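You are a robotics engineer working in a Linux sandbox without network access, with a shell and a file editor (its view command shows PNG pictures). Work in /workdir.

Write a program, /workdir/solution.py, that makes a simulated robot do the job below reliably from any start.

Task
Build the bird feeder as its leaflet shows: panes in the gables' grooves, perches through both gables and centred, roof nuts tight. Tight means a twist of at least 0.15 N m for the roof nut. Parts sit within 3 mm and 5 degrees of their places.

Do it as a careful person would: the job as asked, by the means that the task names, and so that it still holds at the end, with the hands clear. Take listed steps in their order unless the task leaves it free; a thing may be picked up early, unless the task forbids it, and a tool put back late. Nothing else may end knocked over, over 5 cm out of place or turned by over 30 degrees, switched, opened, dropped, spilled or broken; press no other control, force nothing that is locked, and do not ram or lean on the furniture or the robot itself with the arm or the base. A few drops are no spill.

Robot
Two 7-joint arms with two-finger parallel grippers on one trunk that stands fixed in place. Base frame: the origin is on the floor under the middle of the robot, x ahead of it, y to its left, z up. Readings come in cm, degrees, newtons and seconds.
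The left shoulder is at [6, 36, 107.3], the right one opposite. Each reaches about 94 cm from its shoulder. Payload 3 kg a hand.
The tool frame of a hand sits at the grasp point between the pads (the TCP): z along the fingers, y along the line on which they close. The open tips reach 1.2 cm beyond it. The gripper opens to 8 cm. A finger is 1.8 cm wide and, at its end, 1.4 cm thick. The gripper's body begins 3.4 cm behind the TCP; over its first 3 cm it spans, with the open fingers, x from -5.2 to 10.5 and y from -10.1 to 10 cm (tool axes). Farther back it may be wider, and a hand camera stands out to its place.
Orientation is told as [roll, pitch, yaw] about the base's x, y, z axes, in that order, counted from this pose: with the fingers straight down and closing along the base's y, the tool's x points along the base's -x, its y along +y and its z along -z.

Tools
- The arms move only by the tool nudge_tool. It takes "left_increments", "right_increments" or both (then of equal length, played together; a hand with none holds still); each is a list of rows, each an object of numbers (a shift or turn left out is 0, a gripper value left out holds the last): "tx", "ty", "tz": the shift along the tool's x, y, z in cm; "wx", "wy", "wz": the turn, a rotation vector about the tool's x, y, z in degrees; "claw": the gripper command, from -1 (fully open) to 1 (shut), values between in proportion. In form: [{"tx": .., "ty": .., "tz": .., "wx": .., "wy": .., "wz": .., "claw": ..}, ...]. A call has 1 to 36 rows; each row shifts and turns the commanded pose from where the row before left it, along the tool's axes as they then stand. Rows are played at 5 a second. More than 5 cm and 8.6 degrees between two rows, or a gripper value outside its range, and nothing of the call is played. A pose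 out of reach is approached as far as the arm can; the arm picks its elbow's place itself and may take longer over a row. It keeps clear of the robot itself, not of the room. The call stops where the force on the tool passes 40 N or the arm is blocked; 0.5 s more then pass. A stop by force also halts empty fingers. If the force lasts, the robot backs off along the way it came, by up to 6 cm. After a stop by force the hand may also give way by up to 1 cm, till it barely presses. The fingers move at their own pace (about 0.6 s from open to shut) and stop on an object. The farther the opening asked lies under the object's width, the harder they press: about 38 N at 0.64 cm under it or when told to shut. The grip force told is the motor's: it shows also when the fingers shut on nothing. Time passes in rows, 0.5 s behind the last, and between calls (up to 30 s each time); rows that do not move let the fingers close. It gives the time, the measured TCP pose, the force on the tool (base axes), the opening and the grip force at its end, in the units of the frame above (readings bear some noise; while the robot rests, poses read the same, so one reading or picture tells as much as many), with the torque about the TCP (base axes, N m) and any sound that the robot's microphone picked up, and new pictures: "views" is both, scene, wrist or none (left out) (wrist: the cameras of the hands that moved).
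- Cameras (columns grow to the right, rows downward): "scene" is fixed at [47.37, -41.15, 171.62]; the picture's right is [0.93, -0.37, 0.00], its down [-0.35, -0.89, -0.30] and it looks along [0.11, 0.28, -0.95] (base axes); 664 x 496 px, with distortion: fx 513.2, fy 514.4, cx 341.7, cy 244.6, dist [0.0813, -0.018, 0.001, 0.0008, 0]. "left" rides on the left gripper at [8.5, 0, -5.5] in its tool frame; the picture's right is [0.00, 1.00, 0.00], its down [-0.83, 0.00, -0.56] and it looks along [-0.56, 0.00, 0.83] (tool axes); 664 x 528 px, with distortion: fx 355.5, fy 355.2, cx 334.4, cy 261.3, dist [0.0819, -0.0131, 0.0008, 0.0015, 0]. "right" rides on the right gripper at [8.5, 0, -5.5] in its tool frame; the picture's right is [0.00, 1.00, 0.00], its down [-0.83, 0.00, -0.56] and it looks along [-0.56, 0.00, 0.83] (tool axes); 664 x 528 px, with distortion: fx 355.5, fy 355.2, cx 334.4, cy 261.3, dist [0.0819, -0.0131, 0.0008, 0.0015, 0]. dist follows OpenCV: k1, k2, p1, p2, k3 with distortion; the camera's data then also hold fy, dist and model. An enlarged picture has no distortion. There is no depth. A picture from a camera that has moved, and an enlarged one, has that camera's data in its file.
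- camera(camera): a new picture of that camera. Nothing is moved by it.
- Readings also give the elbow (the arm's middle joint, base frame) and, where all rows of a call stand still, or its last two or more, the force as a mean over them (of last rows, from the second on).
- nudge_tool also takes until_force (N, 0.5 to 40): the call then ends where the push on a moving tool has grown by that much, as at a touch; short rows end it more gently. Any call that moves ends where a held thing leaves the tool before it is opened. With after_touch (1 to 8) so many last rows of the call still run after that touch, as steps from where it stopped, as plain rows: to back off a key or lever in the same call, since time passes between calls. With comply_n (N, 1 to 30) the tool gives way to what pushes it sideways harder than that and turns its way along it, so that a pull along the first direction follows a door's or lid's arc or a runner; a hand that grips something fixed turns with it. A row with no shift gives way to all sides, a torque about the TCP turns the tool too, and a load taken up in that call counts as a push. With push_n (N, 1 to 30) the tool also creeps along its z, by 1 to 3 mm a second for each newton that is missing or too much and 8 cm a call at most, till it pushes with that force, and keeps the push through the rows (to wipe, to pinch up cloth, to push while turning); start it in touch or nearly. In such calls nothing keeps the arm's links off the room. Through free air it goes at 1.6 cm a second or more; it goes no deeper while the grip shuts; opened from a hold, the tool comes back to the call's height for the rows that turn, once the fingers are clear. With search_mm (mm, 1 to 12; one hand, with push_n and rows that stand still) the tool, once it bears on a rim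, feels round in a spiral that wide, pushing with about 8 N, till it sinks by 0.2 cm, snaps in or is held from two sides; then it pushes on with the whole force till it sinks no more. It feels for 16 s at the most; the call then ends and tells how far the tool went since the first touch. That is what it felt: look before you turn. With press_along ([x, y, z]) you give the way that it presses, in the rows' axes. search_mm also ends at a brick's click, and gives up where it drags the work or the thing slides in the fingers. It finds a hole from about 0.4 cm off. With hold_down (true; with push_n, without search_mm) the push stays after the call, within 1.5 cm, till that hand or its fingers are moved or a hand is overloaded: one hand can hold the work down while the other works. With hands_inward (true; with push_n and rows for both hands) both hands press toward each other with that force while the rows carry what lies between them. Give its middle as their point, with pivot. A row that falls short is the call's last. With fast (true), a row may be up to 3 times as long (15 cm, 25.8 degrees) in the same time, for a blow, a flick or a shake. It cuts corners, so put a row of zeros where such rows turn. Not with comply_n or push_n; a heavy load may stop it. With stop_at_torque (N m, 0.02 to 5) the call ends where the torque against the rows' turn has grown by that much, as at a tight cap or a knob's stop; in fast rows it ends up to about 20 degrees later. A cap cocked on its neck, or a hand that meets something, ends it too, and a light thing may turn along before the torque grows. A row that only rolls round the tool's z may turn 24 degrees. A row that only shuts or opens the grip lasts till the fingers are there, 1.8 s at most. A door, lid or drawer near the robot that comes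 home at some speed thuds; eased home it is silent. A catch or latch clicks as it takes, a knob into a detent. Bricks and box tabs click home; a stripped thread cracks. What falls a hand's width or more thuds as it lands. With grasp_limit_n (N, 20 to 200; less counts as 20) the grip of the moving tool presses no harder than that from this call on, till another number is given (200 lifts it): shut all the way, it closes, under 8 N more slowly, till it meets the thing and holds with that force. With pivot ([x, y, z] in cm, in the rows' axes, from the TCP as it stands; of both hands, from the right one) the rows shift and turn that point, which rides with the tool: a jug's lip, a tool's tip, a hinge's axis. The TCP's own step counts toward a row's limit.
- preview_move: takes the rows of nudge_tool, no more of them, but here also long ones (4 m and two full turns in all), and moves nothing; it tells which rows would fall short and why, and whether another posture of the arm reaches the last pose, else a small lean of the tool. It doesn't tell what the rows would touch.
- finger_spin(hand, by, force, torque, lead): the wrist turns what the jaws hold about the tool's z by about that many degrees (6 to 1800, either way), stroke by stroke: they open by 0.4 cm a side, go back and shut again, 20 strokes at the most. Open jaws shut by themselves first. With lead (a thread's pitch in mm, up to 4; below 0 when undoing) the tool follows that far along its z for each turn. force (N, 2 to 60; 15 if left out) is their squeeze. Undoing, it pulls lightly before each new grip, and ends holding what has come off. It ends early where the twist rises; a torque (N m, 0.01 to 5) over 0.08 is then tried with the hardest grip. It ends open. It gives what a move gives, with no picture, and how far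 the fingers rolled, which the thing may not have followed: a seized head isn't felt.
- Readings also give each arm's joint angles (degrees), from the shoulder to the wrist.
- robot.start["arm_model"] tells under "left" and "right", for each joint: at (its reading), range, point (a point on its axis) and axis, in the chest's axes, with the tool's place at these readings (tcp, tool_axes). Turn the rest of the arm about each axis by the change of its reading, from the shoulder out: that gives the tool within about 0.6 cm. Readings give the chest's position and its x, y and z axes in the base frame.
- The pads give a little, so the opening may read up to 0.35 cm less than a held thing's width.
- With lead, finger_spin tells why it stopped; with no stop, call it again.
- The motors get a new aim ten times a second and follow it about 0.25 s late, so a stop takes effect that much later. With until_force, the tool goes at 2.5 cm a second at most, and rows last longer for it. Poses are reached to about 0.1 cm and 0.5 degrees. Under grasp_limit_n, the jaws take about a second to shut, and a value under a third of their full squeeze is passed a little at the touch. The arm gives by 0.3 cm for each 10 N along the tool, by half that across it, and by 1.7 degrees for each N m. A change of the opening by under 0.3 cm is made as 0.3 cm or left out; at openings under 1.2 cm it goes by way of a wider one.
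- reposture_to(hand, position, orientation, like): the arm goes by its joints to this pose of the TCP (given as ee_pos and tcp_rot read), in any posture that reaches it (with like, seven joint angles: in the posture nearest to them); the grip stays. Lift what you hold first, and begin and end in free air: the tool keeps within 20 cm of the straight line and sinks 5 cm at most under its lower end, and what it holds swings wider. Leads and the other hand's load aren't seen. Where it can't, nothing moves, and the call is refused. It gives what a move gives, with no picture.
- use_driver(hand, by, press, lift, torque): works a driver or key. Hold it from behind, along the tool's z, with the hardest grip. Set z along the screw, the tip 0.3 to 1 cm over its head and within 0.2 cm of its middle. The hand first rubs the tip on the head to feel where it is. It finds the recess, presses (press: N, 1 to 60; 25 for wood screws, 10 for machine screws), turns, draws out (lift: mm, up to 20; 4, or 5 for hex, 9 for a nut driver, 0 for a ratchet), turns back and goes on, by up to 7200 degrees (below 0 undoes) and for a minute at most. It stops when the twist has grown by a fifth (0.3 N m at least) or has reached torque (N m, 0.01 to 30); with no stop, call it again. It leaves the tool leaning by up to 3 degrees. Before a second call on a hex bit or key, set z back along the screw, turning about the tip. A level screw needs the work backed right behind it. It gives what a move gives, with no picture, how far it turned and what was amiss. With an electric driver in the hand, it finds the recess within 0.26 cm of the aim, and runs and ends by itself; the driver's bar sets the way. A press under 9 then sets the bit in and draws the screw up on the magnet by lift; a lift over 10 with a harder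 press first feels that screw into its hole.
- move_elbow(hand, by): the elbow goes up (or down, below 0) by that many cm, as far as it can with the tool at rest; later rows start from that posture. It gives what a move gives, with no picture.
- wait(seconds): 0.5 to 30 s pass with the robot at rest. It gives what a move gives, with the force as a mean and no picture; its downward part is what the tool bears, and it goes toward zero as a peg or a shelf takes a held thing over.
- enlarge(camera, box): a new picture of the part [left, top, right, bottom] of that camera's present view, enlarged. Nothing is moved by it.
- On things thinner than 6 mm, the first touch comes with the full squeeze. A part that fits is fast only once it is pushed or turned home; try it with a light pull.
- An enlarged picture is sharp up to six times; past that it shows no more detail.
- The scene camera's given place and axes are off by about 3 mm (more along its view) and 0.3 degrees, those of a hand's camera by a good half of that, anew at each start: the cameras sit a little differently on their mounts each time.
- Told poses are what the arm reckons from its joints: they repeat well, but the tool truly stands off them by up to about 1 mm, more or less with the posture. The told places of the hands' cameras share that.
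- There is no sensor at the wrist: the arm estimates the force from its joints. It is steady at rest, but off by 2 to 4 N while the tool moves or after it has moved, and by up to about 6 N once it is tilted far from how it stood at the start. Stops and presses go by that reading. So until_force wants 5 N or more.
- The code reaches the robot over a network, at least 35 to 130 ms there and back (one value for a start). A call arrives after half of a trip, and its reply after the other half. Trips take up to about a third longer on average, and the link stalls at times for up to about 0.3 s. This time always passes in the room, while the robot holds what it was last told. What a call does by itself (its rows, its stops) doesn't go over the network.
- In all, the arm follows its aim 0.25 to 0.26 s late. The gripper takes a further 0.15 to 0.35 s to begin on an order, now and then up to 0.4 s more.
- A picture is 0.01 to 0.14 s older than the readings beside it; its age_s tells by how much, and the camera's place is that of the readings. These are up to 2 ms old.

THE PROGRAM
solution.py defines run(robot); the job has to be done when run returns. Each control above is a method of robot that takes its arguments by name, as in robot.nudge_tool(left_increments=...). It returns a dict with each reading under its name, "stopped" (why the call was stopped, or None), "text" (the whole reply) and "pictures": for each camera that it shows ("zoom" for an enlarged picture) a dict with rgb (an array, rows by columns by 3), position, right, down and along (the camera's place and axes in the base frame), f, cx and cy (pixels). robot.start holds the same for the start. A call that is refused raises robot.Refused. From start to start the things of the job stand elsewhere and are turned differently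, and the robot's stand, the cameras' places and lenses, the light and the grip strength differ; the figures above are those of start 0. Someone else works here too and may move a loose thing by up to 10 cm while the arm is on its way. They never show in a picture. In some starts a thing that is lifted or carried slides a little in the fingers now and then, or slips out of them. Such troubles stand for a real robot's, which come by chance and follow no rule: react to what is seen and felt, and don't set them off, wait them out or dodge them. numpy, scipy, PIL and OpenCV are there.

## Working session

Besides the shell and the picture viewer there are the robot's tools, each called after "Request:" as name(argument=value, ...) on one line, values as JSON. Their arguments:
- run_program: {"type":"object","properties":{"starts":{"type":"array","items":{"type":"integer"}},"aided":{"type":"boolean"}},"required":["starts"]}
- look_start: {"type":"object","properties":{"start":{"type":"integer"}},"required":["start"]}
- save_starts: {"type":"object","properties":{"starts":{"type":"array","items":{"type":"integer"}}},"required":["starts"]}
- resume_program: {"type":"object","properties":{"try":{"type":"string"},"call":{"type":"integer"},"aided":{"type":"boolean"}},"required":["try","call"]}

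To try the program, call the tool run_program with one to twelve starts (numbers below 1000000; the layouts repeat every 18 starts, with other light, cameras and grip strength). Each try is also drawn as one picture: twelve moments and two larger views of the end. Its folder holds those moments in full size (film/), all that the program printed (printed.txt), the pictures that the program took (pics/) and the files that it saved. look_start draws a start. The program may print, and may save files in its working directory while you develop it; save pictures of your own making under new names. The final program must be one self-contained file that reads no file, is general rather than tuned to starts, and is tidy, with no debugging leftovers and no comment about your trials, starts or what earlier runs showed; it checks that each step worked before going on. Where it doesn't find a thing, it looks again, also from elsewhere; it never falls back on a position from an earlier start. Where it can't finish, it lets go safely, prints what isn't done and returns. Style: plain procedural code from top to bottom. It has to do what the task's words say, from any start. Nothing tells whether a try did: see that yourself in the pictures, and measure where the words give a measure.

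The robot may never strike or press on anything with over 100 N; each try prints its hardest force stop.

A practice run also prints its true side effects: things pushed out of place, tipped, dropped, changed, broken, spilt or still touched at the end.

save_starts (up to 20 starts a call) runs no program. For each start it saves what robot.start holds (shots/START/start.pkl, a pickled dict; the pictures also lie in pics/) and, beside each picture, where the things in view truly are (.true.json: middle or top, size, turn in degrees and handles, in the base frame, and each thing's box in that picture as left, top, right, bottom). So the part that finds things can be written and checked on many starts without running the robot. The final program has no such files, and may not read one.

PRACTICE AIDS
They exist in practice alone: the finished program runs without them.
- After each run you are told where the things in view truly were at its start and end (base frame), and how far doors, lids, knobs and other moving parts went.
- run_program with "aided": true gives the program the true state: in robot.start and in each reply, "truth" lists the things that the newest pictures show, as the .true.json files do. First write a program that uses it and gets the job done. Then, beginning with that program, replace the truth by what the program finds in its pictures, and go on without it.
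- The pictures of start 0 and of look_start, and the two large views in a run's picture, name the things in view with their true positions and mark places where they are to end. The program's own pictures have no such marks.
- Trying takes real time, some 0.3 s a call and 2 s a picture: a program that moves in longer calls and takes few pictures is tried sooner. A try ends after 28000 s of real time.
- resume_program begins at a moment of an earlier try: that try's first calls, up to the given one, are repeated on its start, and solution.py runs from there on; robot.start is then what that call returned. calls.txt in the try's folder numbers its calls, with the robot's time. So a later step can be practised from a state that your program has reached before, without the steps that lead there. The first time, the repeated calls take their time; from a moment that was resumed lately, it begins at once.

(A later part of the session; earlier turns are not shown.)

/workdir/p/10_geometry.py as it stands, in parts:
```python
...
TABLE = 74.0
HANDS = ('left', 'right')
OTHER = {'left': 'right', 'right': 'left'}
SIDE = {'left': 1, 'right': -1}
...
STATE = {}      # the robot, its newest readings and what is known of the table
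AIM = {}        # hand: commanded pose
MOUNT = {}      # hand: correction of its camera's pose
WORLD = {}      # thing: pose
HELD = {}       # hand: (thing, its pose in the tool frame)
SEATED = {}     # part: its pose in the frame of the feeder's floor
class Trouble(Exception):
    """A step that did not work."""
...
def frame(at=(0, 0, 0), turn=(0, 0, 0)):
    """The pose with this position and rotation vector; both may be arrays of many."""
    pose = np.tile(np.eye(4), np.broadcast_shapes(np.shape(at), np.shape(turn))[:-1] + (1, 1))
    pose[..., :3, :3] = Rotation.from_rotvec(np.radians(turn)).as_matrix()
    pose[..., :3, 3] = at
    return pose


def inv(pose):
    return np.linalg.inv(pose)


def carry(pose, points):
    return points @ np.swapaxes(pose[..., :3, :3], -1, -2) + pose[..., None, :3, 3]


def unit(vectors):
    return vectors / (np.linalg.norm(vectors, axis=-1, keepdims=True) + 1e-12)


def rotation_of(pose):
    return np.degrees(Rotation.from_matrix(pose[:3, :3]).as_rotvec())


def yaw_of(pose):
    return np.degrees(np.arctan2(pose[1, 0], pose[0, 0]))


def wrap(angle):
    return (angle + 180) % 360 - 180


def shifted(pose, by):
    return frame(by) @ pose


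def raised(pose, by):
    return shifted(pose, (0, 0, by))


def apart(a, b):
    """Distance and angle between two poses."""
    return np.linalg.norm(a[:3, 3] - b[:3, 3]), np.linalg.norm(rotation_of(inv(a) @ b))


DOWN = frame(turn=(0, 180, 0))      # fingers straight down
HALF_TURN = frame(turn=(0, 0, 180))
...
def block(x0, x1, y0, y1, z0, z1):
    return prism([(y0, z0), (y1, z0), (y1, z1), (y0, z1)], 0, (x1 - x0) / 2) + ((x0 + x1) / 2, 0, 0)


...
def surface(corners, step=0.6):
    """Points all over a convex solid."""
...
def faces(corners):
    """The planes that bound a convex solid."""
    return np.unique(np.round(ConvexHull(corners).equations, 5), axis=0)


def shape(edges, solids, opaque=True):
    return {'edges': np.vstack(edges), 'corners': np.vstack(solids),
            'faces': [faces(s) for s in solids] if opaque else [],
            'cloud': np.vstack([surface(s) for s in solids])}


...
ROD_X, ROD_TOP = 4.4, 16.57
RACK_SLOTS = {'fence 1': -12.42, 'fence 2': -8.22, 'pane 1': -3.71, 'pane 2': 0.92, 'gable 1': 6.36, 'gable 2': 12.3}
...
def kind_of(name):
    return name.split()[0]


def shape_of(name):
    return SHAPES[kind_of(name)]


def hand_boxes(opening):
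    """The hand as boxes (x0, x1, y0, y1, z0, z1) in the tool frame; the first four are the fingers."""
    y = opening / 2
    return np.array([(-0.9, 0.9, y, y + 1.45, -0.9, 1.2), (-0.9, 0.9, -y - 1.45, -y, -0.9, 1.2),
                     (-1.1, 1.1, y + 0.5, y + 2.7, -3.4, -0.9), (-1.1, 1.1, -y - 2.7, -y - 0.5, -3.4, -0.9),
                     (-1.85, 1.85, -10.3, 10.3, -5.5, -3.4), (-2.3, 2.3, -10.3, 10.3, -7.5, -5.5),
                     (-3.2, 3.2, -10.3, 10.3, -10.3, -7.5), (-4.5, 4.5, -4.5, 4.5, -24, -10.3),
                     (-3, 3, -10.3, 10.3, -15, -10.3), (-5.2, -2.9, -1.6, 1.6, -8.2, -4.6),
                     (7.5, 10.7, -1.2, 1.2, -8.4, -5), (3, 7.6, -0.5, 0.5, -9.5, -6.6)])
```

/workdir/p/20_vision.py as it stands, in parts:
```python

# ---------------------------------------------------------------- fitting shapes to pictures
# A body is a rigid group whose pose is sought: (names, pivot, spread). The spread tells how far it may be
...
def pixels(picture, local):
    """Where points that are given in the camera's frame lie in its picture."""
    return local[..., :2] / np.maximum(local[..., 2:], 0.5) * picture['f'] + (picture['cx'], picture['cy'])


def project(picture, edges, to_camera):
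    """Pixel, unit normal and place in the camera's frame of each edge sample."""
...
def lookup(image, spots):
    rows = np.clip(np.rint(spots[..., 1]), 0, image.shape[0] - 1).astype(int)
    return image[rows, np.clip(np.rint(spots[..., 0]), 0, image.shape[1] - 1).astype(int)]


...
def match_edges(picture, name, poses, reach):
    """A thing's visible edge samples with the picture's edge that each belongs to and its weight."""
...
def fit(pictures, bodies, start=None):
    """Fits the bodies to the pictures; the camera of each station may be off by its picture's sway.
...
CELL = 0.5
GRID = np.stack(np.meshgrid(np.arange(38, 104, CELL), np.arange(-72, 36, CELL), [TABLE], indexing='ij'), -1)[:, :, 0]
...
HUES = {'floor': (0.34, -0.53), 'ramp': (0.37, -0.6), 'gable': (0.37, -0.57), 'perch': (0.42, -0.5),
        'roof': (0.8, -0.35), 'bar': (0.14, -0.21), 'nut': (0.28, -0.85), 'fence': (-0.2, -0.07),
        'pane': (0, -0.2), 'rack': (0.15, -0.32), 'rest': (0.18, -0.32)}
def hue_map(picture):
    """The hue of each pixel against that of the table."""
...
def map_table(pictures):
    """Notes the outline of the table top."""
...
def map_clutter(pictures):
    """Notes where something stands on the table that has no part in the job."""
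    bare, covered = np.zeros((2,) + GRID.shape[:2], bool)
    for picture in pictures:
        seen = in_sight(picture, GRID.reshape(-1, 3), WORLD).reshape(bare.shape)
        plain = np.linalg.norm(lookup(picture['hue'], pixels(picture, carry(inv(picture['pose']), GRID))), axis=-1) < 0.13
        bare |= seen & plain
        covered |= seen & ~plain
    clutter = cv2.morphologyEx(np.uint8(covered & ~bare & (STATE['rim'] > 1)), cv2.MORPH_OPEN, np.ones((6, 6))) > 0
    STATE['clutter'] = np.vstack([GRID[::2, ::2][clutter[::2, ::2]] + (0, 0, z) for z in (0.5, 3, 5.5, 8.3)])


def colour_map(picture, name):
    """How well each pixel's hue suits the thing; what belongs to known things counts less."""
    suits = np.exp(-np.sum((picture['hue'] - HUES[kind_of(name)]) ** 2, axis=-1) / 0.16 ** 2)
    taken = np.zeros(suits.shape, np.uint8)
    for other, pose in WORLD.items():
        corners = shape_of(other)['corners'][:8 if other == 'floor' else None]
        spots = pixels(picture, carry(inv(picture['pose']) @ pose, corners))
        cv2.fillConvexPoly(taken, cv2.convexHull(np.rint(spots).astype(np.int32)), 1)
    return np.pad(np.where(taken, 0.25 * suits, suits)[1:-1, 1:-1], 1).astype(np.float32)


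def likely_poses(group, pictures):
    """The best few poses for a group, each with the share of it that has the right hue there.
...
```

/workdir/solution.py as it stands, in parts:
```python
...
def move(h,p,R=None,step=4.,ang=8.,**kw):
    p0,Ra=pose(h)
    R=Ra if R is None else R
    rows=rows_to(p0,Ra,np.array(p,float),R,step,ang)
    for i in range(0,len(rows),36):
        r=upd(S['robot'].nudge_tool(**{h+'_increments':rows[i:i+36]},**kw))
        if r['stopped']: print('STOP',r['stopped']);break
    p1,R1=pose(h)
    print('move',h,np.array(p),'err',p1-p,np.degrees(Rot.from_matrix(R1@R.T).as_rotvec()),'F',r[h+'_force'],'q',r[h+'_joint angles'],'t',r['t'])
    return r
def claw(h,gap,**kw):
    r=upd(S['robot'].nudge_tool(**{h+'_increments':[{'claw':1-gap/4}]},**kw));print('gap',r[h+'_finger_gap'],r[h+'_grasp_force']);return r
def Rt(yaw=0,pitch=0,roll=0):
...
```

```bash
cd /workdir; python - <<'E'
s=open('p/10_geometry.py').read()
s=s.replace("AIM = {}        # hand: commanded pose\n","")
i=s.index('def hand_boxes')
s=s[:i]+'''def hand_boxes(opening):
    """The hand as boxes (x0, x1, y0, y1, z0, z1) in the tool frame: fingers, body, wrist, then the camera."""
    y = opening / 2
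    return np.array([(-0.9, 0.9, y, y + 1.45, -0.9, 1.2), (-0.9, 0.9, -y - 1.45, -y, -0.9, 1.2),
                     (-1.1, 1.1, y + 0.5, y + 2.7, -3.4, -0.9), (-1.1, 1.1, -y - 2.7, -y - 0.5, -3.4, -0.9),
                     (-1.8, 1.8, -9.75, 9.75, -3.9, -3.4), (-1.9, 1.9, -10.3, 10.3, -5.5, -3.9),
                     (-2.3, 2.3, -10.3, 10.3, -7.5, -5.5), (-3.2, 3.2, -10.3, 10.3, -15, -7.5),
                     (-4.5, 4.5, -4.5, 4.5, -24, -10.3), (-5.2, -2.9, -1.6, 1.6, -8.2, -4.6),
                     (3, 7.6, -0.5, 0.5, -9.5, -6.6), (7.5, 10.7, -1.2, 1.2, -8.4, -5)])


CAMERA_AT = np.array([8.5, 0, -5.5])
CAMERA_TILT = 34.2
HAND_POINTS = np.vstack([surface(block(*box), 1.4) for box in np.vstack([hand_boxes(1)[:2], hand_boxes(8)])])

'''
open('p/10_geometry.py','w').write(s)
s=open('p/20_vision.py').read()
s=s.replace("""    suits = np.exp(-np.sum((picture['hue'] - HUES[kind_of(name)]) ** 2, axis=-1) / 0.16 ** 2)
""","""    suits = np.exp(-np.sum((np.maximum(picture['hue'], -0.9) - HUES[kind_of(name)]) ** 2, axis=-1) / 0.16 ** 2)
    for corners in picture['fingers']:
        cv2.fillConvexPoly(suits, cv2.convexHull(np.rint(pixels(picture, corners)).astype(np.int32)), 0)
""")
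s=s.replace("""    STATE['clutter'] = np.vstack([GRID[::2, ::2][clutter[::2, ::2]] + (0, 0, z) for z in (0.5, 3, 5.5, 8.3)])
""","""    clutter = [GRID[::2, ::2][clutter[::2, ::2]] + (0, 0, z) for z in (0.5, 3, 5.5, 8.3)]
    back_edge = GRID[np.nonzero(STATE['top'])[0].max(), ::3]
    STATE['clutter'] = np.vstack(clutter + [back_edge + (0.5 + 0.45 * z, 0, z) for z in np.arange(0, 30, 1.5)])
""").replace('''"""Notes where something stands on the table that has no part in the job."""''','''"""Notes what stands on the table and has no part in the job, and the leaflets that lean behind it."""''')
open('p/20_vision.py','w').write(s)
E
cat > p/30_motion.py <<'E'

# ---------------------------------------------------------------- moving

def reading(hand, what):
    return STATE['reading'][f'{hand}_{what}']


def tool(hand):
    pose = frame(reading(hand, 'ee_pos'))
    pose[:3, :3] = Rotation.from_euler('xyz', reading(hand, 'tcp_rot'), degrees=True).as_matrix()
    return pose @ DOWN


def call(control, **arguments):
    reply = getattr(STATE['robot'], control)(**arguments)
    STATE['reading'].update(reply)
    for hand, (name, grip) in HELD.items():
        WORLD[name] = tool(hand) @ grip
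    return reply


def shoulder(hand):
    return np.array([6, 36 * SIDE[hand], 0]) + STATE['reading']['chest position']


def posture(hand, poses):
    """With the elbow up: the wrist's distance from the shoulder, its bearing, and the last joint's angle."""
    fingers = poses[..., :3, 2]
    flange = poses[..., :3, 3] - 21.04 * fingers - shoulder(hand)
    forearm = unit(flange)
    for _ in range(4):
        out = unit(forearm - fingers * np.sum(forearm * fingers, axis=-1, keepdims=True))
        wrist = flange - 8.8 * out
        stretch = np.linalg.norm(wrist, axis=-1)
        bend = np.arccos(np.clip((stretch ** 2 + 39.28 ** 2 - 32.66 ** 2) / (2 * 39.28 * stretch), -1, 1))
        slope = np.arcsin(wrist[..., 2] / stretch) - bend - np.radians(12.1)
        forearm = unit(wrist * (1, 1, 0)) * np.cos(slope)[..., None] + np.multiply.outer(np.sin(slope), (0, 0, 1))
    twist = np.degrees(np.arctan2(-np.sum(out * poses[..., :3, 1], axis=-1), -np.sum(out * poses[..., :3, 0], axis=-1)))
    return stretch, np.degrees(np.arctan2(wrist[..., 1], wrist[..., 0])), wrap(SIDE[hand] * twist + 45) - 45


def strain(hand, poses):
    """Zero where the arm reaches a pose with ease, growing toward its limits, infinite beyond them."""
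    stretch, _, twist = posture(hand, poses)
    twist = np.abs(twist + 45)
    cost = np.maximum(stretch - 68.5, 0) ** 2 + np.maximum(twist - 145, 0) / 4
    return np.where((stretch < 71.3) & (stretch > 24) & (twist < 161), cost, np.inf)


def within_reach(hand, pose):
    """The pose, drawn in toward the shoulder as far as the arm needs it."""
    excess = max(posture(hand, pose)[0] - 71.3, 0)
    return shifted(pose, 1.1 * excess * unit((shoulder(hand) - pose[:3, 3]) * (1, 1, 0)))


def lean_and_yaw(pose):
    axis = np.cross((0, 0, -1), pose[:3, 2])
    lean = unit(axis) * np.degrees(np.arctan2(np.linalg.norm(axis), -pose[2, 2]))
    return lean, yaw_of(frame(turn=-lean) @ pose @ DOWN)


def way(hand, start, goal, step=4.5):
    """Poses on a straight line that set off and arrive gently; the wrist turns the way it has room for."""
    (lean, yaw), (goal_lean, goal_yaw) = lean_and_yaw(start), lean_and_yaw(goal)
    turn = wrap(goal_yaw - yaw)
    if abs(turn) > 15:
        _, bearing, twist = posture(hand, np.array([start, goal]))
        expected = SIDE[hand] * (twist[1] - twist[0]) + bearing[1] - bearing[0]
        turn = expected + wrap(turn - expected)
    angle = np.hypot(turn, np.linalg.norm(goal_lean - lean))
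    count = int(1.3 * max(apart(start, goal)[0] / step, angle / 8)) + 2
    speed = np.minimum(np.minimum(np.arange(count), np.arange(count)[::-1]) + 0.5, count / 4.5)
    part = (np.cumsum(speed) / speed.sum())[:, None]
    return list(frame(start[:3, 3] + part * (goal[:3, 3] - start[:3, 3]), lean + part * (goal_lean - lean))
                @ frame(turn=(yaw + part * turn) * (0, 0, 1)) @ DOWN)


def play(hand, poses, opening=None, **options):
    """Takes the hand through the poses; tells whether it was stopped on the way."""
    rows = []
    for before, after in zip([tool(hand)] + poses, poses):
        step = inv(before) @ after
        values = map(float, np.concatenate([step[:3, 3], rotation_of(step)]))
        rows.append(dict(zip(('tx', 'ty', 'tz', 'wx', 'wy', 'wz'), values)))
    if opening is not None:
        rows[0]['claw'] = 1 - opening / 4
    return any(call('nudge_tool', **{f'{hand}_increments': rows[first:first + 36]}, **options)['stopped']
               for first in range(0, len(rows), 36))


def glide(hand, goal, step=2.0, **options):
    return play(hand, way(hand, tool(hand), goal, step) + [goal], **options)


def set_opening(hand, opening):
    call('nudge_tool', **{f'{hand}_increments': [{'claw': 1 - opening / 4}]})


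def settle(hand, goal, back=(0, 0, 0.4), tolerance=0.045):
    """Brings the hand exactly to a pose close by; a step back and in again overcomes the joints' friction."""
    for _ in range(3):
        distance, angle = apart(tool(hand), goal)
        if distance < tolerance and angle < 0.25:
            return
        aside = shifted(goal, back) @ frame(turn=(0, 0, 1.5 * (angle >= 0.25)))
        play(hand, way(hand, tool(hand), aside, 1) + [goal] * 3)


def obstacles(leave_out=(), poses=None):
    poses = WORLD if poses is None else poses
    return np.vstack([STATE['clutter']] + [carry(pose, shape_of(name)['cloud'])
                                           for name, pose in poses.items() if name not in leave_out])


def clearance(pose, opening, points, approach=(0, 0, 12)):
    """The least room between the hand and the points while it comes in to a pose from the given offset."""
    points = points[np.linalg.norm(points[:, :2] - pose[:2, 3] - np.divide(approach[:2], 2), axis=1)
                    < 14 + np.linalg.norm(approach[:2]) / 2]
    room = 3.0
    for part in (0, 0.1, 0.3, 0.5, 0.75, 1):
        local = carry(inv(shifted(pose, np.multiply(approach, part))), points)
        local = local[np.all((local > (-8, -13, -26)) & (local < (14, 13, 4)), axis=1)]
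        for box in hand_boxes(opening):
            room = np.maximum(box[::2] - local, local - box[1::2]).max(axis=1).min(initial=room)
    return room


def height_needed(hand, poses):
    """The height of the TCP from which the hand and its load pass over everything along the poses."""
    name, grip = HELD.get(hand, (None, None))
    riders = [name] + (list(SEATED) if name == 'floor' else [])
    points = obstacles(riders)
    heights = np.full(GRID.shape[:2], TABLE, np.float32)
    cells = np.clip(np.rint((points[:, :2] - GRID[0, 0, :2]) / CELL).astype(int), 0, np.array(heights.shape) - 1)
    np.maximum.at(heights, tuple(cells.T), points[:, 2])
    heights = cv2.dilate(heights, cv2.getStructuringElement(cv2.MORPH_ELLIPSE, (7, 7)))
    body = HAND_POINTS if name is None else np.vstack([HAND_POINTS, carry(grip, shape_of(name)['cloud'])])
    body = carry(np.array(poses), body)
    below = lookup(heights, ((body[..., :2] - GRID[0, 0, :2]) / CELL)[..., ::-1])
    return np.max(below - body[..., 2] + np.array(poses)[:, 2:3, 3]) + 1.5


def travel(hand, goal, opening=None):
    """Up, over everything and down to the goal."""
    start, step = tool(hand), 3.0 if hand in HELD else 4.5
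    height = height_needed(hand, [start] + way(hand, start, goal, 2))
    corners = [start] + [within_reach(hand, raised(pose, max(height - pose[2, 3], 0))) for pose in (start, goal)] + [goal]
    poses = []
    for a, b in zip(corners, corners[1:]):
        if max(apart(a, b)) > 0.01:
            poses += way(hand, a, b, step)
    poses = [within_reach(hand, pose) for pose in poses] + [goal] * 2
    if play(hand, poses, opening):
        raise Trouble(f'the {hand} hand was stopped on its way')
    if apart(tool(hand), goal)[0] > 0.6 or apart(tool(hand), goal)[1] > 2.5:
        raise Trouble(f'the {hand} hand did not get to its goal')


def park(hand):
    home = frame((44, 36 if hand == 'left' else -56, 106), (0, 0, -30 * SIDE[hand])) @ DOWN
    if apart(tool(hand), home)[0] > 3:
        travel(hand, home, opening=None if hand in HELD else 8)


# ---------------------------------------------------------------- looking

def camera_pose(hand):
    at_mount = frame(CAMERA_AT, (0, -CAMERA_TILT, 0)) @ frame(turn=(0, 0, 90))
    return tool(hand) @ at_mount


def snapshot(hand, points=None, sway=(0.1, 0.12)):
    """A picture of the hand's camera without distortion, enlarged to what shows the points."""
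    lens = STATE['robot'].start['pictures'][hand]
    size = np.array(lens['rgb'].shape[1::-1])
    corner, span = np.zeros(2), size
    if points is not None:
        spots = np.clip(pixels(lens, carry(inv(camera_pose(hand)), points)), 0, size)
        span = size * np.clip(np.max((np.ptp(spots, axis=0) * 1.08 + 24) / size), 1 / 4, 1)
        corner = np.clip((spots.min(axis=0) + spots.max(axis=0) - span) / 2, 0, size - span)
    picture = dict(call('enlarge', camera=hand, box=[int(v) for v in (*corner, *(corner + span))])['pictures']['zoom'])
    pose = camera_pose(hand)
    pose[:3, :3] = Rotation.from_matrix(np.column_stack([picture['right'], picture['down'], picture['along']])).as_matrix()
    pose = pose @ MOUNT.get(hand, np.eye(4))
    boxes = {h: [block(*box) for box in hand_boxes(reading(h, 'finger_gap'))[:5 if h == hand else None]] for h in HANDS}
    return dict(picture, pose=pose, station=(hand, STATE['reading']['t']), sway=sway if hand in MOUNT else (0.15, 0.2),
                smooth=cv2.GaussianBlur(picture['rgb'].astype(np.float32), (0, 0), 0.9),
                blinds=[(tool(h), [faces(box) for box in boxes[h]], 0.06) for h in HANDS],
                fingers=[carry(inv(pose) @ tool(hand), box) for box in boxes[hand][:4]])


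def corners_of(names):
    return np.vstack([carry(WORLD[name], shape_of(name)['corners']) for name in names])


def viewpoint(target, bearing, elevation, distance):
    """The tool's pose from which its camera, at that bearing and elevation from the target, looks at it."""
    pose = frame(target, (0, 0, bearing + 180)) @ frame(turn=(0, elevation - 90, 0)) @ frame((0, 0, distance))
    return pose @ frame(turn=(0, CAMERA_TILT, 0)) @ DOWN @ frame(-CAMERA_AT)

E
cat > p/40_job.py <<'E'

# ---------------------------------------------------------------- the parts, their grips and their seats

SLOT = 0.9      # height of the bottom of the floor's slots
ON_TABLE = (0.4, 0.4, 0.06, 0.1, 0.1, 2.5)
IN_HAND = (0.3, 0.04, 0.3, 0.3, 3, 0.3)


def grips(places, leans=(0,), flips=(0,)):
    """Tool poses in a part's frame from (x, z, cost) and leans about the closing line, each with its cost."""
    return [(frame(turn=(0, 0, flip)) @ frame((x, 0, z), (0, lean, 0)) @ DOWN, cost + abs(lean) / 5)
            for x, z, cost in places for lean in leans for flip in flips]


def seats(places, yaws=(0, 180)):
    return [[frame(place, (0, 0, yaw)) for yaw in yaws] for place in places]


# width, opening: of the jaws on the part and on their way to it
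# entry: how far before its seat a part first meets the feeder; short: how far before it the hand lets go
PARTS = {
    'floor': {'width': 0.6, 'opening': 3.0,
              'grips': [(frame((ROD_X, 0, 14.3), (0, 0, yaw)) @ frame(turn=(0, lean, 0)) @ DOWN, abs(lean) / 2 + (yaw % 180 == 0))
                        for yaw in (90, 270, 0, 180) for lean in (0, -15, 15)]},
    'ramp': {'width': 3.4, 'opening': 4.8, 'entry': ROD_TOP - 2, 'short': 6.2,
             'grips': grips([(-1.45, 1.4, 0), (-1.45, 1.65, 1)]), 'seats': seats([(0, 0, 2)])},
    'fence': {'width': 0.6, 'opening': 2.2, 'entry': 2 - SLOT, 'short': 0,
              'grips': grips([(0, 3.8, 0), (0, 2.8, -1)]) + grips([(0, 3.0, 2)], (-20, 20)),
              'seats': seats([(0, 4.6, SLOT), (0, -4.6, SLOT)])},
    'gable': {'width': 1.2, 'opening': 3.0, 'entry': 2 - SLOT, 'short': 0,
              'grips': grips([(-3.9, 9.2, 0)], (0, -10, -20, -30), (0, 180)) + grips([(3.9, 9.2, 1)], (0, 10, 20, 30, 40), (0, 180)),
              'seats': seats([(6.8, 0, SLOT)], (90,)) + seats([(-6.8, 0, SLOT)], (-90,))},
    'pane': {'width': 0.3, 'opening': 2.0, 'entry': 7.6, 'short': 0,
             'grips': grips([(0, 6.4, 0)], (0, -10, 10, 20)), 'seats': seats([(0, 2.6, SLOT + 3.5), (0, -2.6, SLOT + 3.5)])},
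    'perch': {'width': 0.9, 'opening': 2.4, 'entry': 16.9, 'short': 1.7, 'grips': grips([(8.0, 0, 0)]),
              'seats': [[frame((0, 6.4 * s, SLOT + 2.9), (-12 * s, 0, 0)) @ HALF_TURN] for s in (1, -1)]},
    'roof': {'width': 1.8, 'opening': 3.4, 'entry': 3.8, 'short': 0, 'grips': grips([(0, 5.3, 0)]), 'seats': seats([(0, 0, 9.63)])},
    'bar': {'width': 1.6, 'opening': 3.2, 'entry': 1.75, 'short': 0, 'grips': grips([(0, 1.38, 0)]), 'seats': seats([(0, 0, 14.85)])},
    'nut': {'width': 2.2, 'opening': 3.8, 'entry': 0, 'short': 0, 'grips': grips([(0, 1.9, 0)]),
            'seats': seats([(ROD_X, 0, ROD_TOP), (-ROD_X, 0, ROD_TOP)], (45, 225))},
}
STEPS = ['ramp', 'fence 1', 'fence 2', 'gable 1', 'gable 2', 'pane 1', 'pane 2', 'perch 1', 'perch 2', 'roof', 'bar',
         'nut 1', 'nut 2']
SMALL = ['bar', 'nut 1', 'nut 2']


def part_of(name):
    return PARTS[kind_of(name)]


def feeder():
    return ['floor'] + list(SEATED)


def finished_feeder(site):
    """The poses of all parts of a feeder that stands at this site."""
    places = {f'{kind} {i}': seat[0] for kind, part in PARTS.items() for i, seat in enumerate(part.get('seats', ()), 7)}
    return {'floor 7': site, **{name: site @ seat for name, seat in places.items()}}


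# ---------------------------------------------------------------- finding

def in_rack():
    return {'rack': frame(), **{name: frame((x, 0, 0.6), (0, 0, 90)) for name, x in RACK_SLOTS.items()}}


def on_rest():
    return {'rest': frame(), 'perch 1': frame((0, 2.1, 1.61)), 'perch 2': frame((0, -2.1, 1.61))}


def overview(places):
    """Pictures of the table from high above, one for each (hand, x, y)."""
    pictures = []
    for hand, x, y in places:
        if abs(reading(OTHER[hand], 'ee_pos')[1] - y) < 38:
            park(OTHER[hand])
        travel(hand, frame((x, y, 114), (0, 12, 0)) @ DOWN, opening=8)
        pictures.append(snapshot(hand))
        pictures[-1]['hue'] = hue_map(pictures[-1])
    return pictures


def find(group, pictures):
    """Looks for a group of things in the pictures and notes their poses; tells whether it is there."""
    for name in group:
        WORLD.pop(name, None)
    best, result = 0, None
    for colour, pose in likely_poses(group, pictures):
        start = {**WORLD, **{name: pose @ place for name, place in group.items()}}
        poses, found, _ = fit(pictures, [(list(group), pose, (0.5, 0.5, 0.03, 0.05, 0.05, 3))], start)
        share = np.mean(list(found.values()))
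        if share > 0.52 and share * (0.5 + colour) > best:
            best, result = share * (0.5 + colour), poses
    WORLD.update(result or {})
    return result is not None


OVERVIEWS = [[('left', 60, 8), ('right', 60, -36)], [('right', 64, -16)], [('left', 52, -4), ('right', 66, -46)]]


def survey():
    """Finds the table and everything on it."""
    missing = [in_rack(), {'roof': frame()}, {'floor': frame()}, on_rest(), {'ramp': frame()}, {'bar': frame()},
               {'nut 1': frame()}, {'nut 2': frame()}]
    STATE['clutter'] = np.array([(x, y, 91) for x in range(46, 92, 2) for y in range(-70, 30, 2)])
    first = overview(OVERVIEWS[0])
    map_table(first)
    missing = [group for group in missing if not find(group, first)]
    for places in OVERVIEWS[1:]:
        if missing:
            pictures = overview(places)
            missing = [group for group in missing if not find(group, pictures)]
    if missing:
        raise Trouble('not found: ' + ', '.join(name for group in missing for name in group))
    map_clutter(first)


def refine(hand, names, spread=ON_TABLE):
    """Corrects the pose of a group of things from a new picture; tells whether it is still there."""
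    poses, found, _ = fit([snapshot(hand, corners_of(names), (0.02, 0.04))], [(names, WORLD[names[0]], spread)])
    if found[names[0]] > 0.5:
        WORLD.update(poses)
    return found[names[0]] > 0.5


def calibrate(hand):
    """Finds how the hand's camera sits on its mount by looking at the floor with the wrist turned four ways."""
    park(OTHER[hand])
    centre, pictures = WORLD['floor'][:3, 3], []
    bearing = posture(hand, raised(WORLD['floor'], 20) @ DOWN)[1]
    for twist, aside in ((85, 3), (-5, -3), (-95, 3), (-185, -3)):
        pose = frame(centre + (0, 0, 20.5), (0, 0, bearing + SIDE[hand] * twist)) @ frame((-2, aside, 0)) @ DOWN
        travel(hand, within_reach(hand, pose), opening=8)
        pictures.append(dict(snapshot(hand, corners_of(['floor'])), station=hand))
    poses, found, offsets = fit(pictures, [(feeder(), WORLD['floor'], (0.5, 0.5, 0.04, 0.08, 0.08, 3))])
    if found['floor'] < 0.6:
        raise Trouble('the floor is not where it was put')
    WORLD.update(poses)
    MOUNT[hand] = offsets[hand]


# ---------------------------------------------------------------- planning

def plan(name, goals, part_grips=None, approach=(0, 0, 12), short=0):
    """The best way to take a thing to one of the goal poses, or None if there is none."""
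    part = part_of(name)
    turns = {'gable': (0,), 'nut': range(0, 360, 20)}.get(kind_of(name), (0, 180))
    options = []
    for grip, cost in part_grips or part['grips']:
        starts = [(WORLD[name] @ frame(turn=(0, 0, turn)) @ frame(turn=(tilt, 0, 0)) @ grip, cost + 2 * abs(tilt))
                  for turn in turns for tilt in ((0,) if name == 'floor' else (0, -2.5, 2.5, -5, 5))]
        ends = np.array([shifted(goal, short * unit(np.array(approach))) @ grip for goal in goals])
        for hand in HANDS:
            there = strain(hand, np.array([pose for pose, _ in starts])) + [cost for _, cost in starts]
            back = strain(hand, ends) + strain(hand, shifted(ends, approach) if approach[2] == 0 else ends)
            options += [(there[i] + back[j] + abs(starts[i][0][1, 3] - 36 * SIDE[hand]) / 40, hand, starts[i][0], ends[j], grip, j)
                        for i in np.nonzero(there < np.inf)[0] for j in np.nonzero(back < np.inf)[0]]
    options.sort(key=lambda option: option[0])
    here, elsewhere, rooms, best = obstacles(), obstacles([name]), {}, None
    for cost, hand, start, end, grip, index in options:
        if best and cost >= best['cost']:
            break
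        for pose, points, offset in ((start, here, (0, 0, 12)), (end, elsewhere, approach)):
            if pose.tobytes() not in rooms:
                rooms[pose.tobytes()] = clearance(pose, part['opening'], points, offset)
            cost += 6 * max(0.7 - rooms[pose.tobytes()], 0) if rooms[pose.tobytes()] > 0.12 else np.inf
        if cost < (best['cost'] if best else np.inf):
            best = {'cost': cost, 'hand': hand, 'grip': grip, 'take': inv(WORLD[name]) @ start, 'goal': index}
    return best


def rim_distance(points):
    return lookup(STATE['rim'], ((points[..., :2] - GRID[0, 0, :2]) / CELL)[..., ::-1])


def room_map(points):
    """For each cell of the table the distance to the nearest of the points, seen from above."""
    free = np.ones(GRID.shape[:2], np.uint8)
    cells = np.clip(np.rint((points[:, :2] - GRID[0, 0, :2]) / CELL).astype(int), 0, np.array(free.shape) - 1)
    free[tuple(cells.T)] = 0
    return cv2.distanceTransform(cv2.erode(free, np.ones((2, 2))), cv2.DIST_L2, 5) * CELL


def least(room, poses, points):
    """The least value of a map of the table under the points, for each of many poses."""
    return lookup(room, ((carry(poses, points)[..., :2] - GRID[0, 0, :2]) / CELL)[..., ::-1]).min(axis=-1)


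def patch(x0, x1, y0, y1, z=0.0):
    return np.array([(x, y, z) for x in np.linspace(x0, x1, int(x1 - x0) + 2) for y in np.linspace(y0, y1, int(y1 - y0) + 2)])


def choose_site():
    """Where to build: pointing at the robot, so that the perches go in from the front, and in both arms' reach."""
    cells = GRID[::2, ::2][STATE['rim'][::2, ::2] > 8]
    sites = np.concatenate([frame(cells, (0, 0, yaw)) for yaw in (0, -8, 8, -16, 16)])
    sites = sites[least(STATE['rim'], sites, patch(-8.5, 8.5, -5.7, 5.7)) > 1.2]
    fixed = room_map(obstacles(['floor', 'ramp'] + SMALL))
    room = np.minimum(least(fixed, sites, patch(-9.5, 9.5, -7.5, 7.5)), least(fixed, sites, patch(-28, -9, -8, 8)) + 2)
    cost = np.where(room > 0.7, np.maximum(4 - room, 0) ** 2, np.inf) + np.abs(np.degrees(sites[:, 1, 0])) / 6
    for hand in HANDS:
        for place in ((6.8, 3.9 * SIDE[hand], 10), (0, -4.6 * SIDE[hand], 5), (4.4, 0, 18)):
            cost += np.maximum(posture(hand, sites @ frame(place) @ DOWN)[0] - 67.5, 0) ** 2
    for name in SMALL + ['ramp']:
        blocks = least(room_map(carry(WORLD[name], shape_of(name)['cloud'])), sites, patch(-8.5, 8.5, -5.7, 5.7)) < 1.2
        cost += blocks * (6 if name == 'ramp' else 1)
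    if not np.isfinite(cost).any():
        raise Trouble('there is no room to build')
    return sites[np.argmin(cost)]


def fit_for_later(name, pose, site):
    """Whether a small part that lies at this pose is out of the way and can be taken once the feeder stands."""
    local = carry(inv(site) @ pose, shape_of(name)['cloud'])
    if np.any((np.abs(local[:, 1]) < 9) & (local[:, 0] < 11) & ((local[:, 0] > -11) | (local[:, 2] > 2.2))):
        return False
    later = {other: place for other, place in WORLD.items() if other in SMALL + ['rack', 'rest'] and other != name}
    points = obstacles(poses={**later, **finished_feeder(site)})
    takes = [pose @ frame(turn=(0, 0, turn)) @ part_of(name)['grips'][0][0] for turn in range(0, 360, 180 if name == 'bar' else 30)]
    return any(min(strain(hand, take) for hand in HANDS) < 4 and clearance(take, part_of(name)['opening'], points) > 0.9
               for take in takes)


def free_spots(name, site):
    """Free places for a small part outside the floor's site, the roomiest near by first."""
    cells = GRID[::2, ::2][STATE['rim'][::2, ::2] > 1.5]
    yaws = (0,) if kind_of(name) == 'nut' else (0, 45, 90, 135)
    spots = np.concatenate([frame(cells, (0, 0, yaw)) for yaw in yaws])
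    size = np.abs(shape_of(name)['corners']).max(axis=0)
    points = np.vstack([obstacles([name]), carry(site, patch(-9.5, 9.5, -7.5, 7.5))])
    room = np.minimum(least(room_map(points), spots, patch(-size[0], size[0], -size[1], size[1])),
                      least(STATE['rim'], spots, patch(-size[0], size[0], -size[1], size[1])))
    cost = np.maximum(3.5 - room, 0) ** 2 + np.linalg.norm(spots[:, :3, 3] - site[:3, 3], axis=1) / 12
    return spots[[i for i in np.argsort(cost) if room[i] > 1.0]]


# ---------------------------------------------------------------- taking and putting down

def holding(hand):
    return abs(reading(hand, 'finger_gap') - part_of(HELD[hand][0])['width']) < (0.25 if HELD[hand][0][:4] != 'pane' else 0.17)


def take(name, choice):
    """Looks at the thing from close above, grips it and lifts it a little."""
    hand, part = choice['hand'], part_of(name)
    park(OTHER[hand])
    travel(hand, within_reach(hand, raised(WORLD[name] @ choice['take'], 7)), opening=part['opening'])
    if not refine(hand, feeder() if name == 'floor' else [name]):
        raise Trouble(f'the {kind_of(name)} is not where it was')
    goal = WORLD[name] @ choice['take']
    if glide(hand, raised(goal, 2.4)) or play(hand, list(frame(np.outer(np.linspace(2.2, 0, 9), (0, 0, 1))) @ goal), until_force=9):
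        glide(hand, raised(goal, 7))
        raise Trouble(f'the hand met something on its way to the {kind_of(name)}')
    settle(hand, goal, tolerance=0.08)
    set_opening(hand, 0)
    HELD[hand] = name, inv(choice['grip'])
    glide(hand, within_reach(hand, raised(tool(hand), 3)), 0.6)
    if not holding(hand):
        del HELD[hand]
        raise Trouble(f'the {kind_of(name)} is not in the hand')


def let_go(hand, opening):
    set_opening(hand, opening)
    HELD.pop(hand, None)


def put_down(hand, pose):
    """Sets what the hand holds down on the table and withdraws."""
    name, grip = HELD[hand]
    goal = pose @ inv(grip)
    travel(hand, raised(goal, 2))
    play(hand, list(frame(np.outer(np.arange(1.8, -0.15, -0.15), (0, 0, 1))) @ goal), until_force=7)
    let_go(hand, part_of(name)['opening'])
    WORLD[name] = pose
    glide(hand, within_reach(hand, raised(goal, 7)))
    if not refine(hand, [name]):
        raise Trouble(f'the {kind_of(name)} is not where it was put')


def move_aside(name, site, for_good):
    """Puts a small part where it is not in the way; for good means: until its own step."""
    leaning = part_of(name)['grips'] + grips([(0, 1.9, 1)], (-15, 15)) * (kind_of(name) == 'nut')
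    spots = free_spots(name, site)
    for lasting in (True, False)[name == 'ramp':2 - for_good]:
        tried = []
        for spot in spots:
            if len(tried) < 150 and all(max(apart(spot, other)) > 1.9 for other in tried):
                tried.append(spot)
                goals = [spot @ frame(turn=(0, 0, turn)) for turn in range(0, 360, 45 if kind_of(name) == 'nut' else 180)]
                choice = (not lasting or fit_for_later(name, spot, site)) and plan(name, goals, leaning)
                if choice:
                    take(name, choice)
                    return put_down(choice['hand'], goals[choice['goal']])
    raise Trouble(f'there is no place for the {kind_of(name)}')


def set_up_floor():
    """Clears the building site and stands the floor on it."""
    site = choose_site()
    for name in SMALL + ['ramp']:
        if least(room_map(carry(WORLD[name], shape_of(name)['cloud'])), site, patch(-8.5, 8.5, -5.7, 5.7)) < 1.2:
            move_aside(name, site, False)
    choice = plan('floor', [site, site @ HALF_TURN])
    if not choice:
        raise Trouble('the floor is out of reach')
    take('floor', choice)
    put_down(choice['hand'], site @ HALF_TURN if choice['goal'] else site)
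    if WORLD['floor'][0, 0] < 0:
        WORLD['floor'] = WORLD['floor'] @ HALF_TURN


# ---------------------------------------------------------------- assembling

def side_view(hand, names, second=False):
    """A picture of the things by a hand that stands off to its own side of the feeder."""
    points = corners_of(names)
    bearing, elevation = (120, 55) if second else (95, 30)
    pose = viewpoint((points.min(axis=0) + points.max(axis=0)) / 2, SIDE[hand] * bearing, elevation, 48 if second else 42)
    if apart(tool(hand), pose)[0] > 4:
        travel(hand, pose, opening=8)
    return snapshot(hand, points)


def measure(hand):
    """Measures the held part and the feeder against each other."""
    name = HELD[hand][0]
    pictures = [snapshot(hand, corners_of([name] + feeder()), (0.02, 0.04)), side_view(OTHER[hand], [name] + feeder())]
    if kind_of(name) in ('perch', 'roof'):
        pictures.append(side_view(OTHER[hand], [name] + feeder(), second=True))
    poses, found, _ = fit(pictures, [([name], tool(hand), IN_HAND), (feeder(), WORLD['floor'], ON_TABLE)])
    if min(found[name], found['floor']) < 0.45:
        raise Trouble(f'the {kind_of(name)} and the feeder are not where they should be')
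    WORLD.update(poses)
    HELD[hand] = name, inv(tool(hand)) @ poses[name]


def way_out(name):
    """The direction in which a part leaves its seat."""
    return -WORLD['floor'][:3, 0] if kind_of(name) == 'perch' else np.array([0, 0, 1.0])


def before_seat(hand, seat, distance):
    """The tool's pose that holds its part at this distance before the seat."""
    name, grip = HELD[hand]
    return shifted(WORLD['floor'] @ seat, distance * way_out(name)) @ inv(grip)


def line_up(hand, seat):
    name = HELD[hand][0]
    hover = part_of(name)['entry'] + 0.7
    travel(hand, before_seat(hand, seat, hover + 0.5))
    for _ in range(3):
        measure(hand)
        distance, angle = apart(tool(hand), before_seat(hand, seat, hover + 0.5))
        if distance < 0.3 and angle < 1.5:
            break
        settle(hand, before_seat(hand, seat, hover + 0.5), 0.4 * way_out(name))
    settle(hand, before_seat(hand, seat, hover - 0.3), 0.4 * way_out(name))


def slide_home(hand, seat):
    """Slides the part in until it bears; gives the distance that is left."""
    name = HELD[hand][0]
    entry, short = part_of(name)['entry'], part_of(name)['short']
    left, distances = entry + 0.4, []
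    end = short or -0.25
    while left > end:
        left = max(left - (0.15 if left > entry - 0.6 or left < end + 0.9 else 0.45), end)
        distances.append(left)
    play(hand, [before_seat(hand, seat, d) for d in distances], until_force=8)
    return (tool(hand)[:3, 3] - before_seat(hand, seat, short)[:3, 3]) @ way_out(name)


def check_seat(name, seat, hand):
    """How far the part lies off its seat, in the seat's axes, as the hand's camera sees it from the side."""
    WORLD[name] = WORLD['floor'] @ seat
    poses, found, _ = fit([side_view(hand, [name] + feeder())],
                          [([name], WORLD[name], (0.3, 0.1, 0.3, 1, 1, 0.5)), (feeder(), WORLD['floor'], ON_TABLE)])
    if min(found[name], found['floor']) < 0.4:
        raise Trouble(f'the {kind_of(name)} is not seen in its seat')
    WORLD.update(poses)
    return inv(poses['floor'] @ seat) @ poses[name]


def centre_perch(hand, seat, behind):
    """Pushes the end of a perch that lies in both gables with the shut fingertips."""
    push = WORLD['floor'] @ seat @ frame((10.4, 0, 0.62)) @ DOWN
    glide(hand, shifted(push, (behind + 0.6) * way_out('perch')), 0.8)
    set_opening(hand, 0)
    play(hand, [shifted(push, d * way_out('perch')) for d in np.linspace(behind + 0.4, 0, 12)] + [push], until_force=9)
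    glide(hand, shifted(push, 3 * way_out('perch')), 0.8)


def install(name):
    part = part_of(name)
    free = [seat for variants in part['seats'] for seat in variants
            if all(apart(seat, other)[0] > 2 or kind_of(taken) != kind_of(name) for taken, other in SEATED.items())]
    choice = plan(name, [WORLD['floor'] @ seat for seat in free], approach=way_out(name) * max(part['entry'], 12), short=part['short'])
    if not choice:
        raise Trouble(f'the {kind_of(name)} cannot be reached')
    hand, seat = choice['hand'], free[choice['goal']]
    take(name, choice)
    for _ in range(3):
        line_up(hand, seat)
        if slide_home(hand, seat) < 0.3:
            break
        glide(hand, before_seat(hand, seat, part['entry'] + 1.2), 0.8)
    else:
        raise Trouble(f'the {kind_of(name)} does not go in')
    if kind_of(name) == 'nut':
        screw_on(hand, seat)
    let_go(hand, part['opening'])
    if kind_of(name) == 'perch':
        centre_perch(hand, seat, part['short'])
    else:
        glide(hand, within_reach(hand, raised(tool(hand), max(TABLE + 21 - reading(hand, 'ee_pos')[2], 4))), 1.5)
    check_seat(name, seat, OTHER[hand])
    SEATED[name] = seat
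    WORLD[name] = WORLD['floor'] @ seat


def screw_on(hand, seat):
    call('finger_spin', hand=hand, by=720, force=15, lead=1.0)


def run(robot):
    STATE.update(robot=robot, reading=dict(robot.start))
    survey()
    set_up_floor()
    for hand in HANDS:
        calibrate(hand)
    for name in STEPS:
        install(name)
        if name == 'ramp':
            for small in SMALL:
                if not fit_for_later(small, WORLD[small], WORLD['floor']):
                    move_aside(small, WORLD['floor'], True)
    for hand in HANDS:
        park(hand)
E
cat > p/tail.py <<'E'


# ======== development only ========
import pickle as _pk, time as _time, traceback as _tb
np.set_printoptions(precision=2, suppress=True, linewidth=220)
_N = {'fit': 0, 'call': 0}
_SAVE = {}
def _t(): return f"[{STATE['reading']['t']:.0f}s c{_N['call']}]"
def _p(T): return f"{T[:3,3]} {rotation_of(T)}"
def _wrap(name, after=None, before=None):
    f = globals()[name]
    def g(*a, **k):
        c = before(*a, **k) if before else None
        r = f(*a, **k)
        if after: after(r, c, *a, **k)
        return r
    globals()[name] = g
def _overlay(pic, names, poses, sways):
    im = np.zeros((528, 664, 3), np.uint8); h, w = pic['rgb'].shape[:2]; im[:h, :w] = pic['rgb'][:528, :664, ::-1]
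    v = dict(pic, pose=pic['pose'] @ sways[pic['station']])
    for n in names:
        m = match_edges(v, n, poses, .08)
        if m:
            for u, ok in zip(project(v, m['edges'], inv(v['pose']) @ poses[n])[0], m['hit']):
                cv2.circle(im, (int(round(u[0])), int(round(u[1]))), 1, (0, 255, 0) if ok else (0, 0, 255), -1)
    return im
def _fit_after(r, c, pictures, bodies, start=None):
    poses, found, sways = r; st = WORLD if start is None else start
    if start is not None and 'hue' in pictures[0] and _N.get('quiet', 1): return
    _N['fit'] += 1
    print(_t(), f"  fit{_N['fit']}", ' | '.join(f"{b[0][0]} q{found[b[0][0]]:.2f} d{_p(inv(b[1]) @ poses[b[0][0]] @ inv(st[b[0][0]]) @ b[1])}" for b in bodies),
          'sway', *[f"{np.linalg.norm(s[:3,3]):.2f}/{np.linalg.norm(rotation_of(s)):.2f}" for s in sways.values()])
    cv2.imwrite(f"fit{_N['fit']:03d}.jpg", np.hstack([_overlay(p, [n for b in bodies for n in b[0]], poses, sways) for p in pictures]))
    _pk.dump(([{k: v for k, v in p.items() if k not in ('smooth', 'hue')} for p in pictures], bodies, dict(st)), open(f"fit{_N['fit']:03d}.pkl", 'wb'))
def _call_after(r, c, control, **k):
    _N['call'] += 1
    if 'truth' in r: _N['truth'] = r['truth']
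    heard = [l for l in r['text'].split('\n') if 'heard' in l or 'short' in l or 'left the' in l or 'slip' in l]
    if r.get('stopped') or heard: print(_t(), '  !', control, r.get('stopped'), heard)
    if control == 'finger_spin': print(r['text'][:300], '...', r['text'][-500:])
def _mark(label):
    def b(*a, **k):
        print(_t(), label, *[x for x in a if isinstance(x, str)])
    return b
def _checkpoint(*a, **k):
    print(_t(), '== install', *a)
    _pk.dump(dict(STATE={k: v for k, v in STATE.items() if k not in ('robot', 'reading')}, MOUNT=MOUNT, WORLD=WORLD, SEATED=SEATED, HELD=HELD, call=_N['call'], step=a[0]), open(f"state_{a[0].replace(' ','')}.pkl", 'wb'))
_wrap('fit', _fit_after); _wrap('call', _call_after)
_wrap('survey', lambda r, c: print(_t(), 'survey', *[f"{n}:({T[0,3]:.1f},{T[1,3]:.1f},{yaw_of(T):.0f})" for n, T in WORLD.items() if n in ('floor', 'rack', 'rest', 'roof', 'ramp', 'bar', 'nut 1', 'nut 2')]))
_wrap('choose_site', lambda r, c: print(_t(), 'site', _p(r)))
_wrap('calibrate', lambda r, c, h: print(_t(), 'mount', h, _p(MOUNT[h])))
_wrap('take', lambda r, c, n, ch: print(_t(), '  took', n, 'gap', reading(ch['hand'], 'finger_gap'), reading(ch['hand'], 'grasp_force')),
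      lambda n, ch: print(_t(), 'take', n, ch['hand'], f"cost {ch['cost']:.1f}", 'grip', ch['grip'][:3, 3], 'lean/yaw', *[np.round(x) for x in lean_and_yaw(WORLD[n] @ ch['take'])], 'stretch/q7', np.round(posture(ch['hand'], WORLD[n] @ ch['take']), 1)[[0, 2]]))
_wrap('put_down', lambda r, c, h, p: print(_t(), '  put', _p(p)))
_wrap('slide_home', lambda r, c, h, s: print(_t(), f'  slid: left {r:.2f}', 'F', reading(h, 'force'), 'off', (inv(WORLD['floor'] @ s) @ WORLD[HELD[h][0]])[:3, 3], 'q7', reading(h, 'joint angles')[6], f"pred {posture(h, tool(h))[2]:.0f}"))
_wrap('check_seat', lambda r, c, n, s, h: print(_t(), '  seat', n, _p(r)))
_wrap('install', None, _checkpoint)
_run = run
def run(robot):
    t0 = _time.process_time()
    try:
        _run(robot) if not _RESUME else _resume(robot)
    except Exception:
        print(_tb.format_exc()[-900:])
    print('cpu', round(_time.process_time() - t0), 'end', _t())
def _resume(robot):
    d = _pk.loads(_RESUME)
    STATE.update(d['STATE'], robot=robot, reading=dict(d['start'], **robot.start)); _N['call'] = d['call']
    robot.start.setdefault('pictures', {}).update(d['start']['pictures'])
    for k in ('MOUNT', 'WORLD', 'SEATED', 'HELD'): globals()[k].update(d[k])
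    for name in STEPS[STEPS.index(d['step']):]:
        install(name)
_RESUME = None
E
cat > mk.py <<'E'
import sys,glob,pickle
core=''.join(open(f).read() for f in sorted(glob.glob('/workdir/p/[0-9]*.py')))
open('/workdir/core.py','w').write(core)
out=core
if 'final' not in sys.argv:
    out+=open('/workdir/p/tail.py').read()
    for a in sys.argv[1:]:
        if a.endswith('.pkl'):
            d=pickle.load(open(a,'rb'));st=pickle.load(open('/workdir/shots/0/start.pkl','rb'))
            for p in st['pictures'].values(): p['rgb']=p['rgb'][...,:0]
            d['start']={k:st[k] for k in ('pictures','chest position')};out+=f'_RESUME = {pickle.dumps(d)!r}\n';print('resume at call',d['call'],d['step'])
        elif a.endswith('.py'): out+=open(a).read()
open('/workdir/solution.py','w').write(out)
compile(out,'s','exec');print(len(core.split('\n')),'lines')
E
python mk.py; python - <<'E'
import pickle
exec(open('/workdir/core.py').read())
s=pickle.load(open('/workdir/shots/0/start.pkl','rb'));STATE['reading']=s
for h in HANDS: print(posture(h,tool(h)),reading(h,'joint angles')[6],camera_pose(h)[:3].T.round(3),s['pictures'][h]['right'],s['pictures'][h]['down'],s['pictures'][h]['along'])
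P=viewpoint(np.array([60,-10,80.]),-95,30,42);print(P.round(2),(P@frame(CAMERA_AT,(0,-CAMERA_TILT,0))).round(2))
import itertools
for d in (0.001,.3,1,3,10,13,30,60):
    for st in (3,4.5):
      for a in (0,5,14,20,33,90,170):
        A=frame((50,-30,100))@DOWN;B=frame((50,-30+d,100),(0,0,a))@DOWN;w=[A]+way('right',A,B,st);m=np.max([apart(x,y) for x,y in zip(w,w[1:])],0)
        if m[0]>4.8 or m[1]>8.4: print(d,st,a,m)
E
```

```text
1186 lines
(np.float64(61.26718796693472), np.float64(-21.148485407980576), np.float64(21.14848540798056)) 22.2 [[ -0.      1.     -0.   ]
 [  0.827   0.      0.562]
 [  0.562   0.     -0.827]
 [ 60.41   11.64  109.42 ]] [-9.0e-04  1.0e+00 -1.2e-03] [0.827  0.0014 0.5622] [ 5.622e-01 -5.000e-04 -8.270e-01]
(np.float64(34.514529912086694), np.float64(7.543028558581601), np.float64(7.5357326421443815)) 5.1 [[ -0.      1.     -0.   ]
 [  0.828   0.      0.561]
 [  0.561   0.     -0.828]
 [ 33.57  -31.24  112.445]] [-8.e-04  1.e+00 -8.e-04] [0.8278 0.0011 0.5611] [ 5.611e-01 -2.000e-04 -8.278e-01]
[[-8.000e-02 -1.000e+00  4.000e-02  5.771e+01]
 [-9.000e-01  9.000e-02  4.300e-01 -3.623e+01]
 [-4.400e-01  0.000e+00 -9.000e-01  9.975e+01]
 [ 0.000e+00  0.000e+00  0.000e+00  1.000e+00]] [[-4.000e-02 -1.000e+00  8.000e-02  5.683e+01]
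 [-5.000e-01  9.000e-02  8.600e-01 -4.623e+01]
 [-8.700e-01  0.000e+00 -5.000e-01  1.010e+02]
 [ 0.000e+00  0.000e+00  0.000e+00  1.000e+00]]
```

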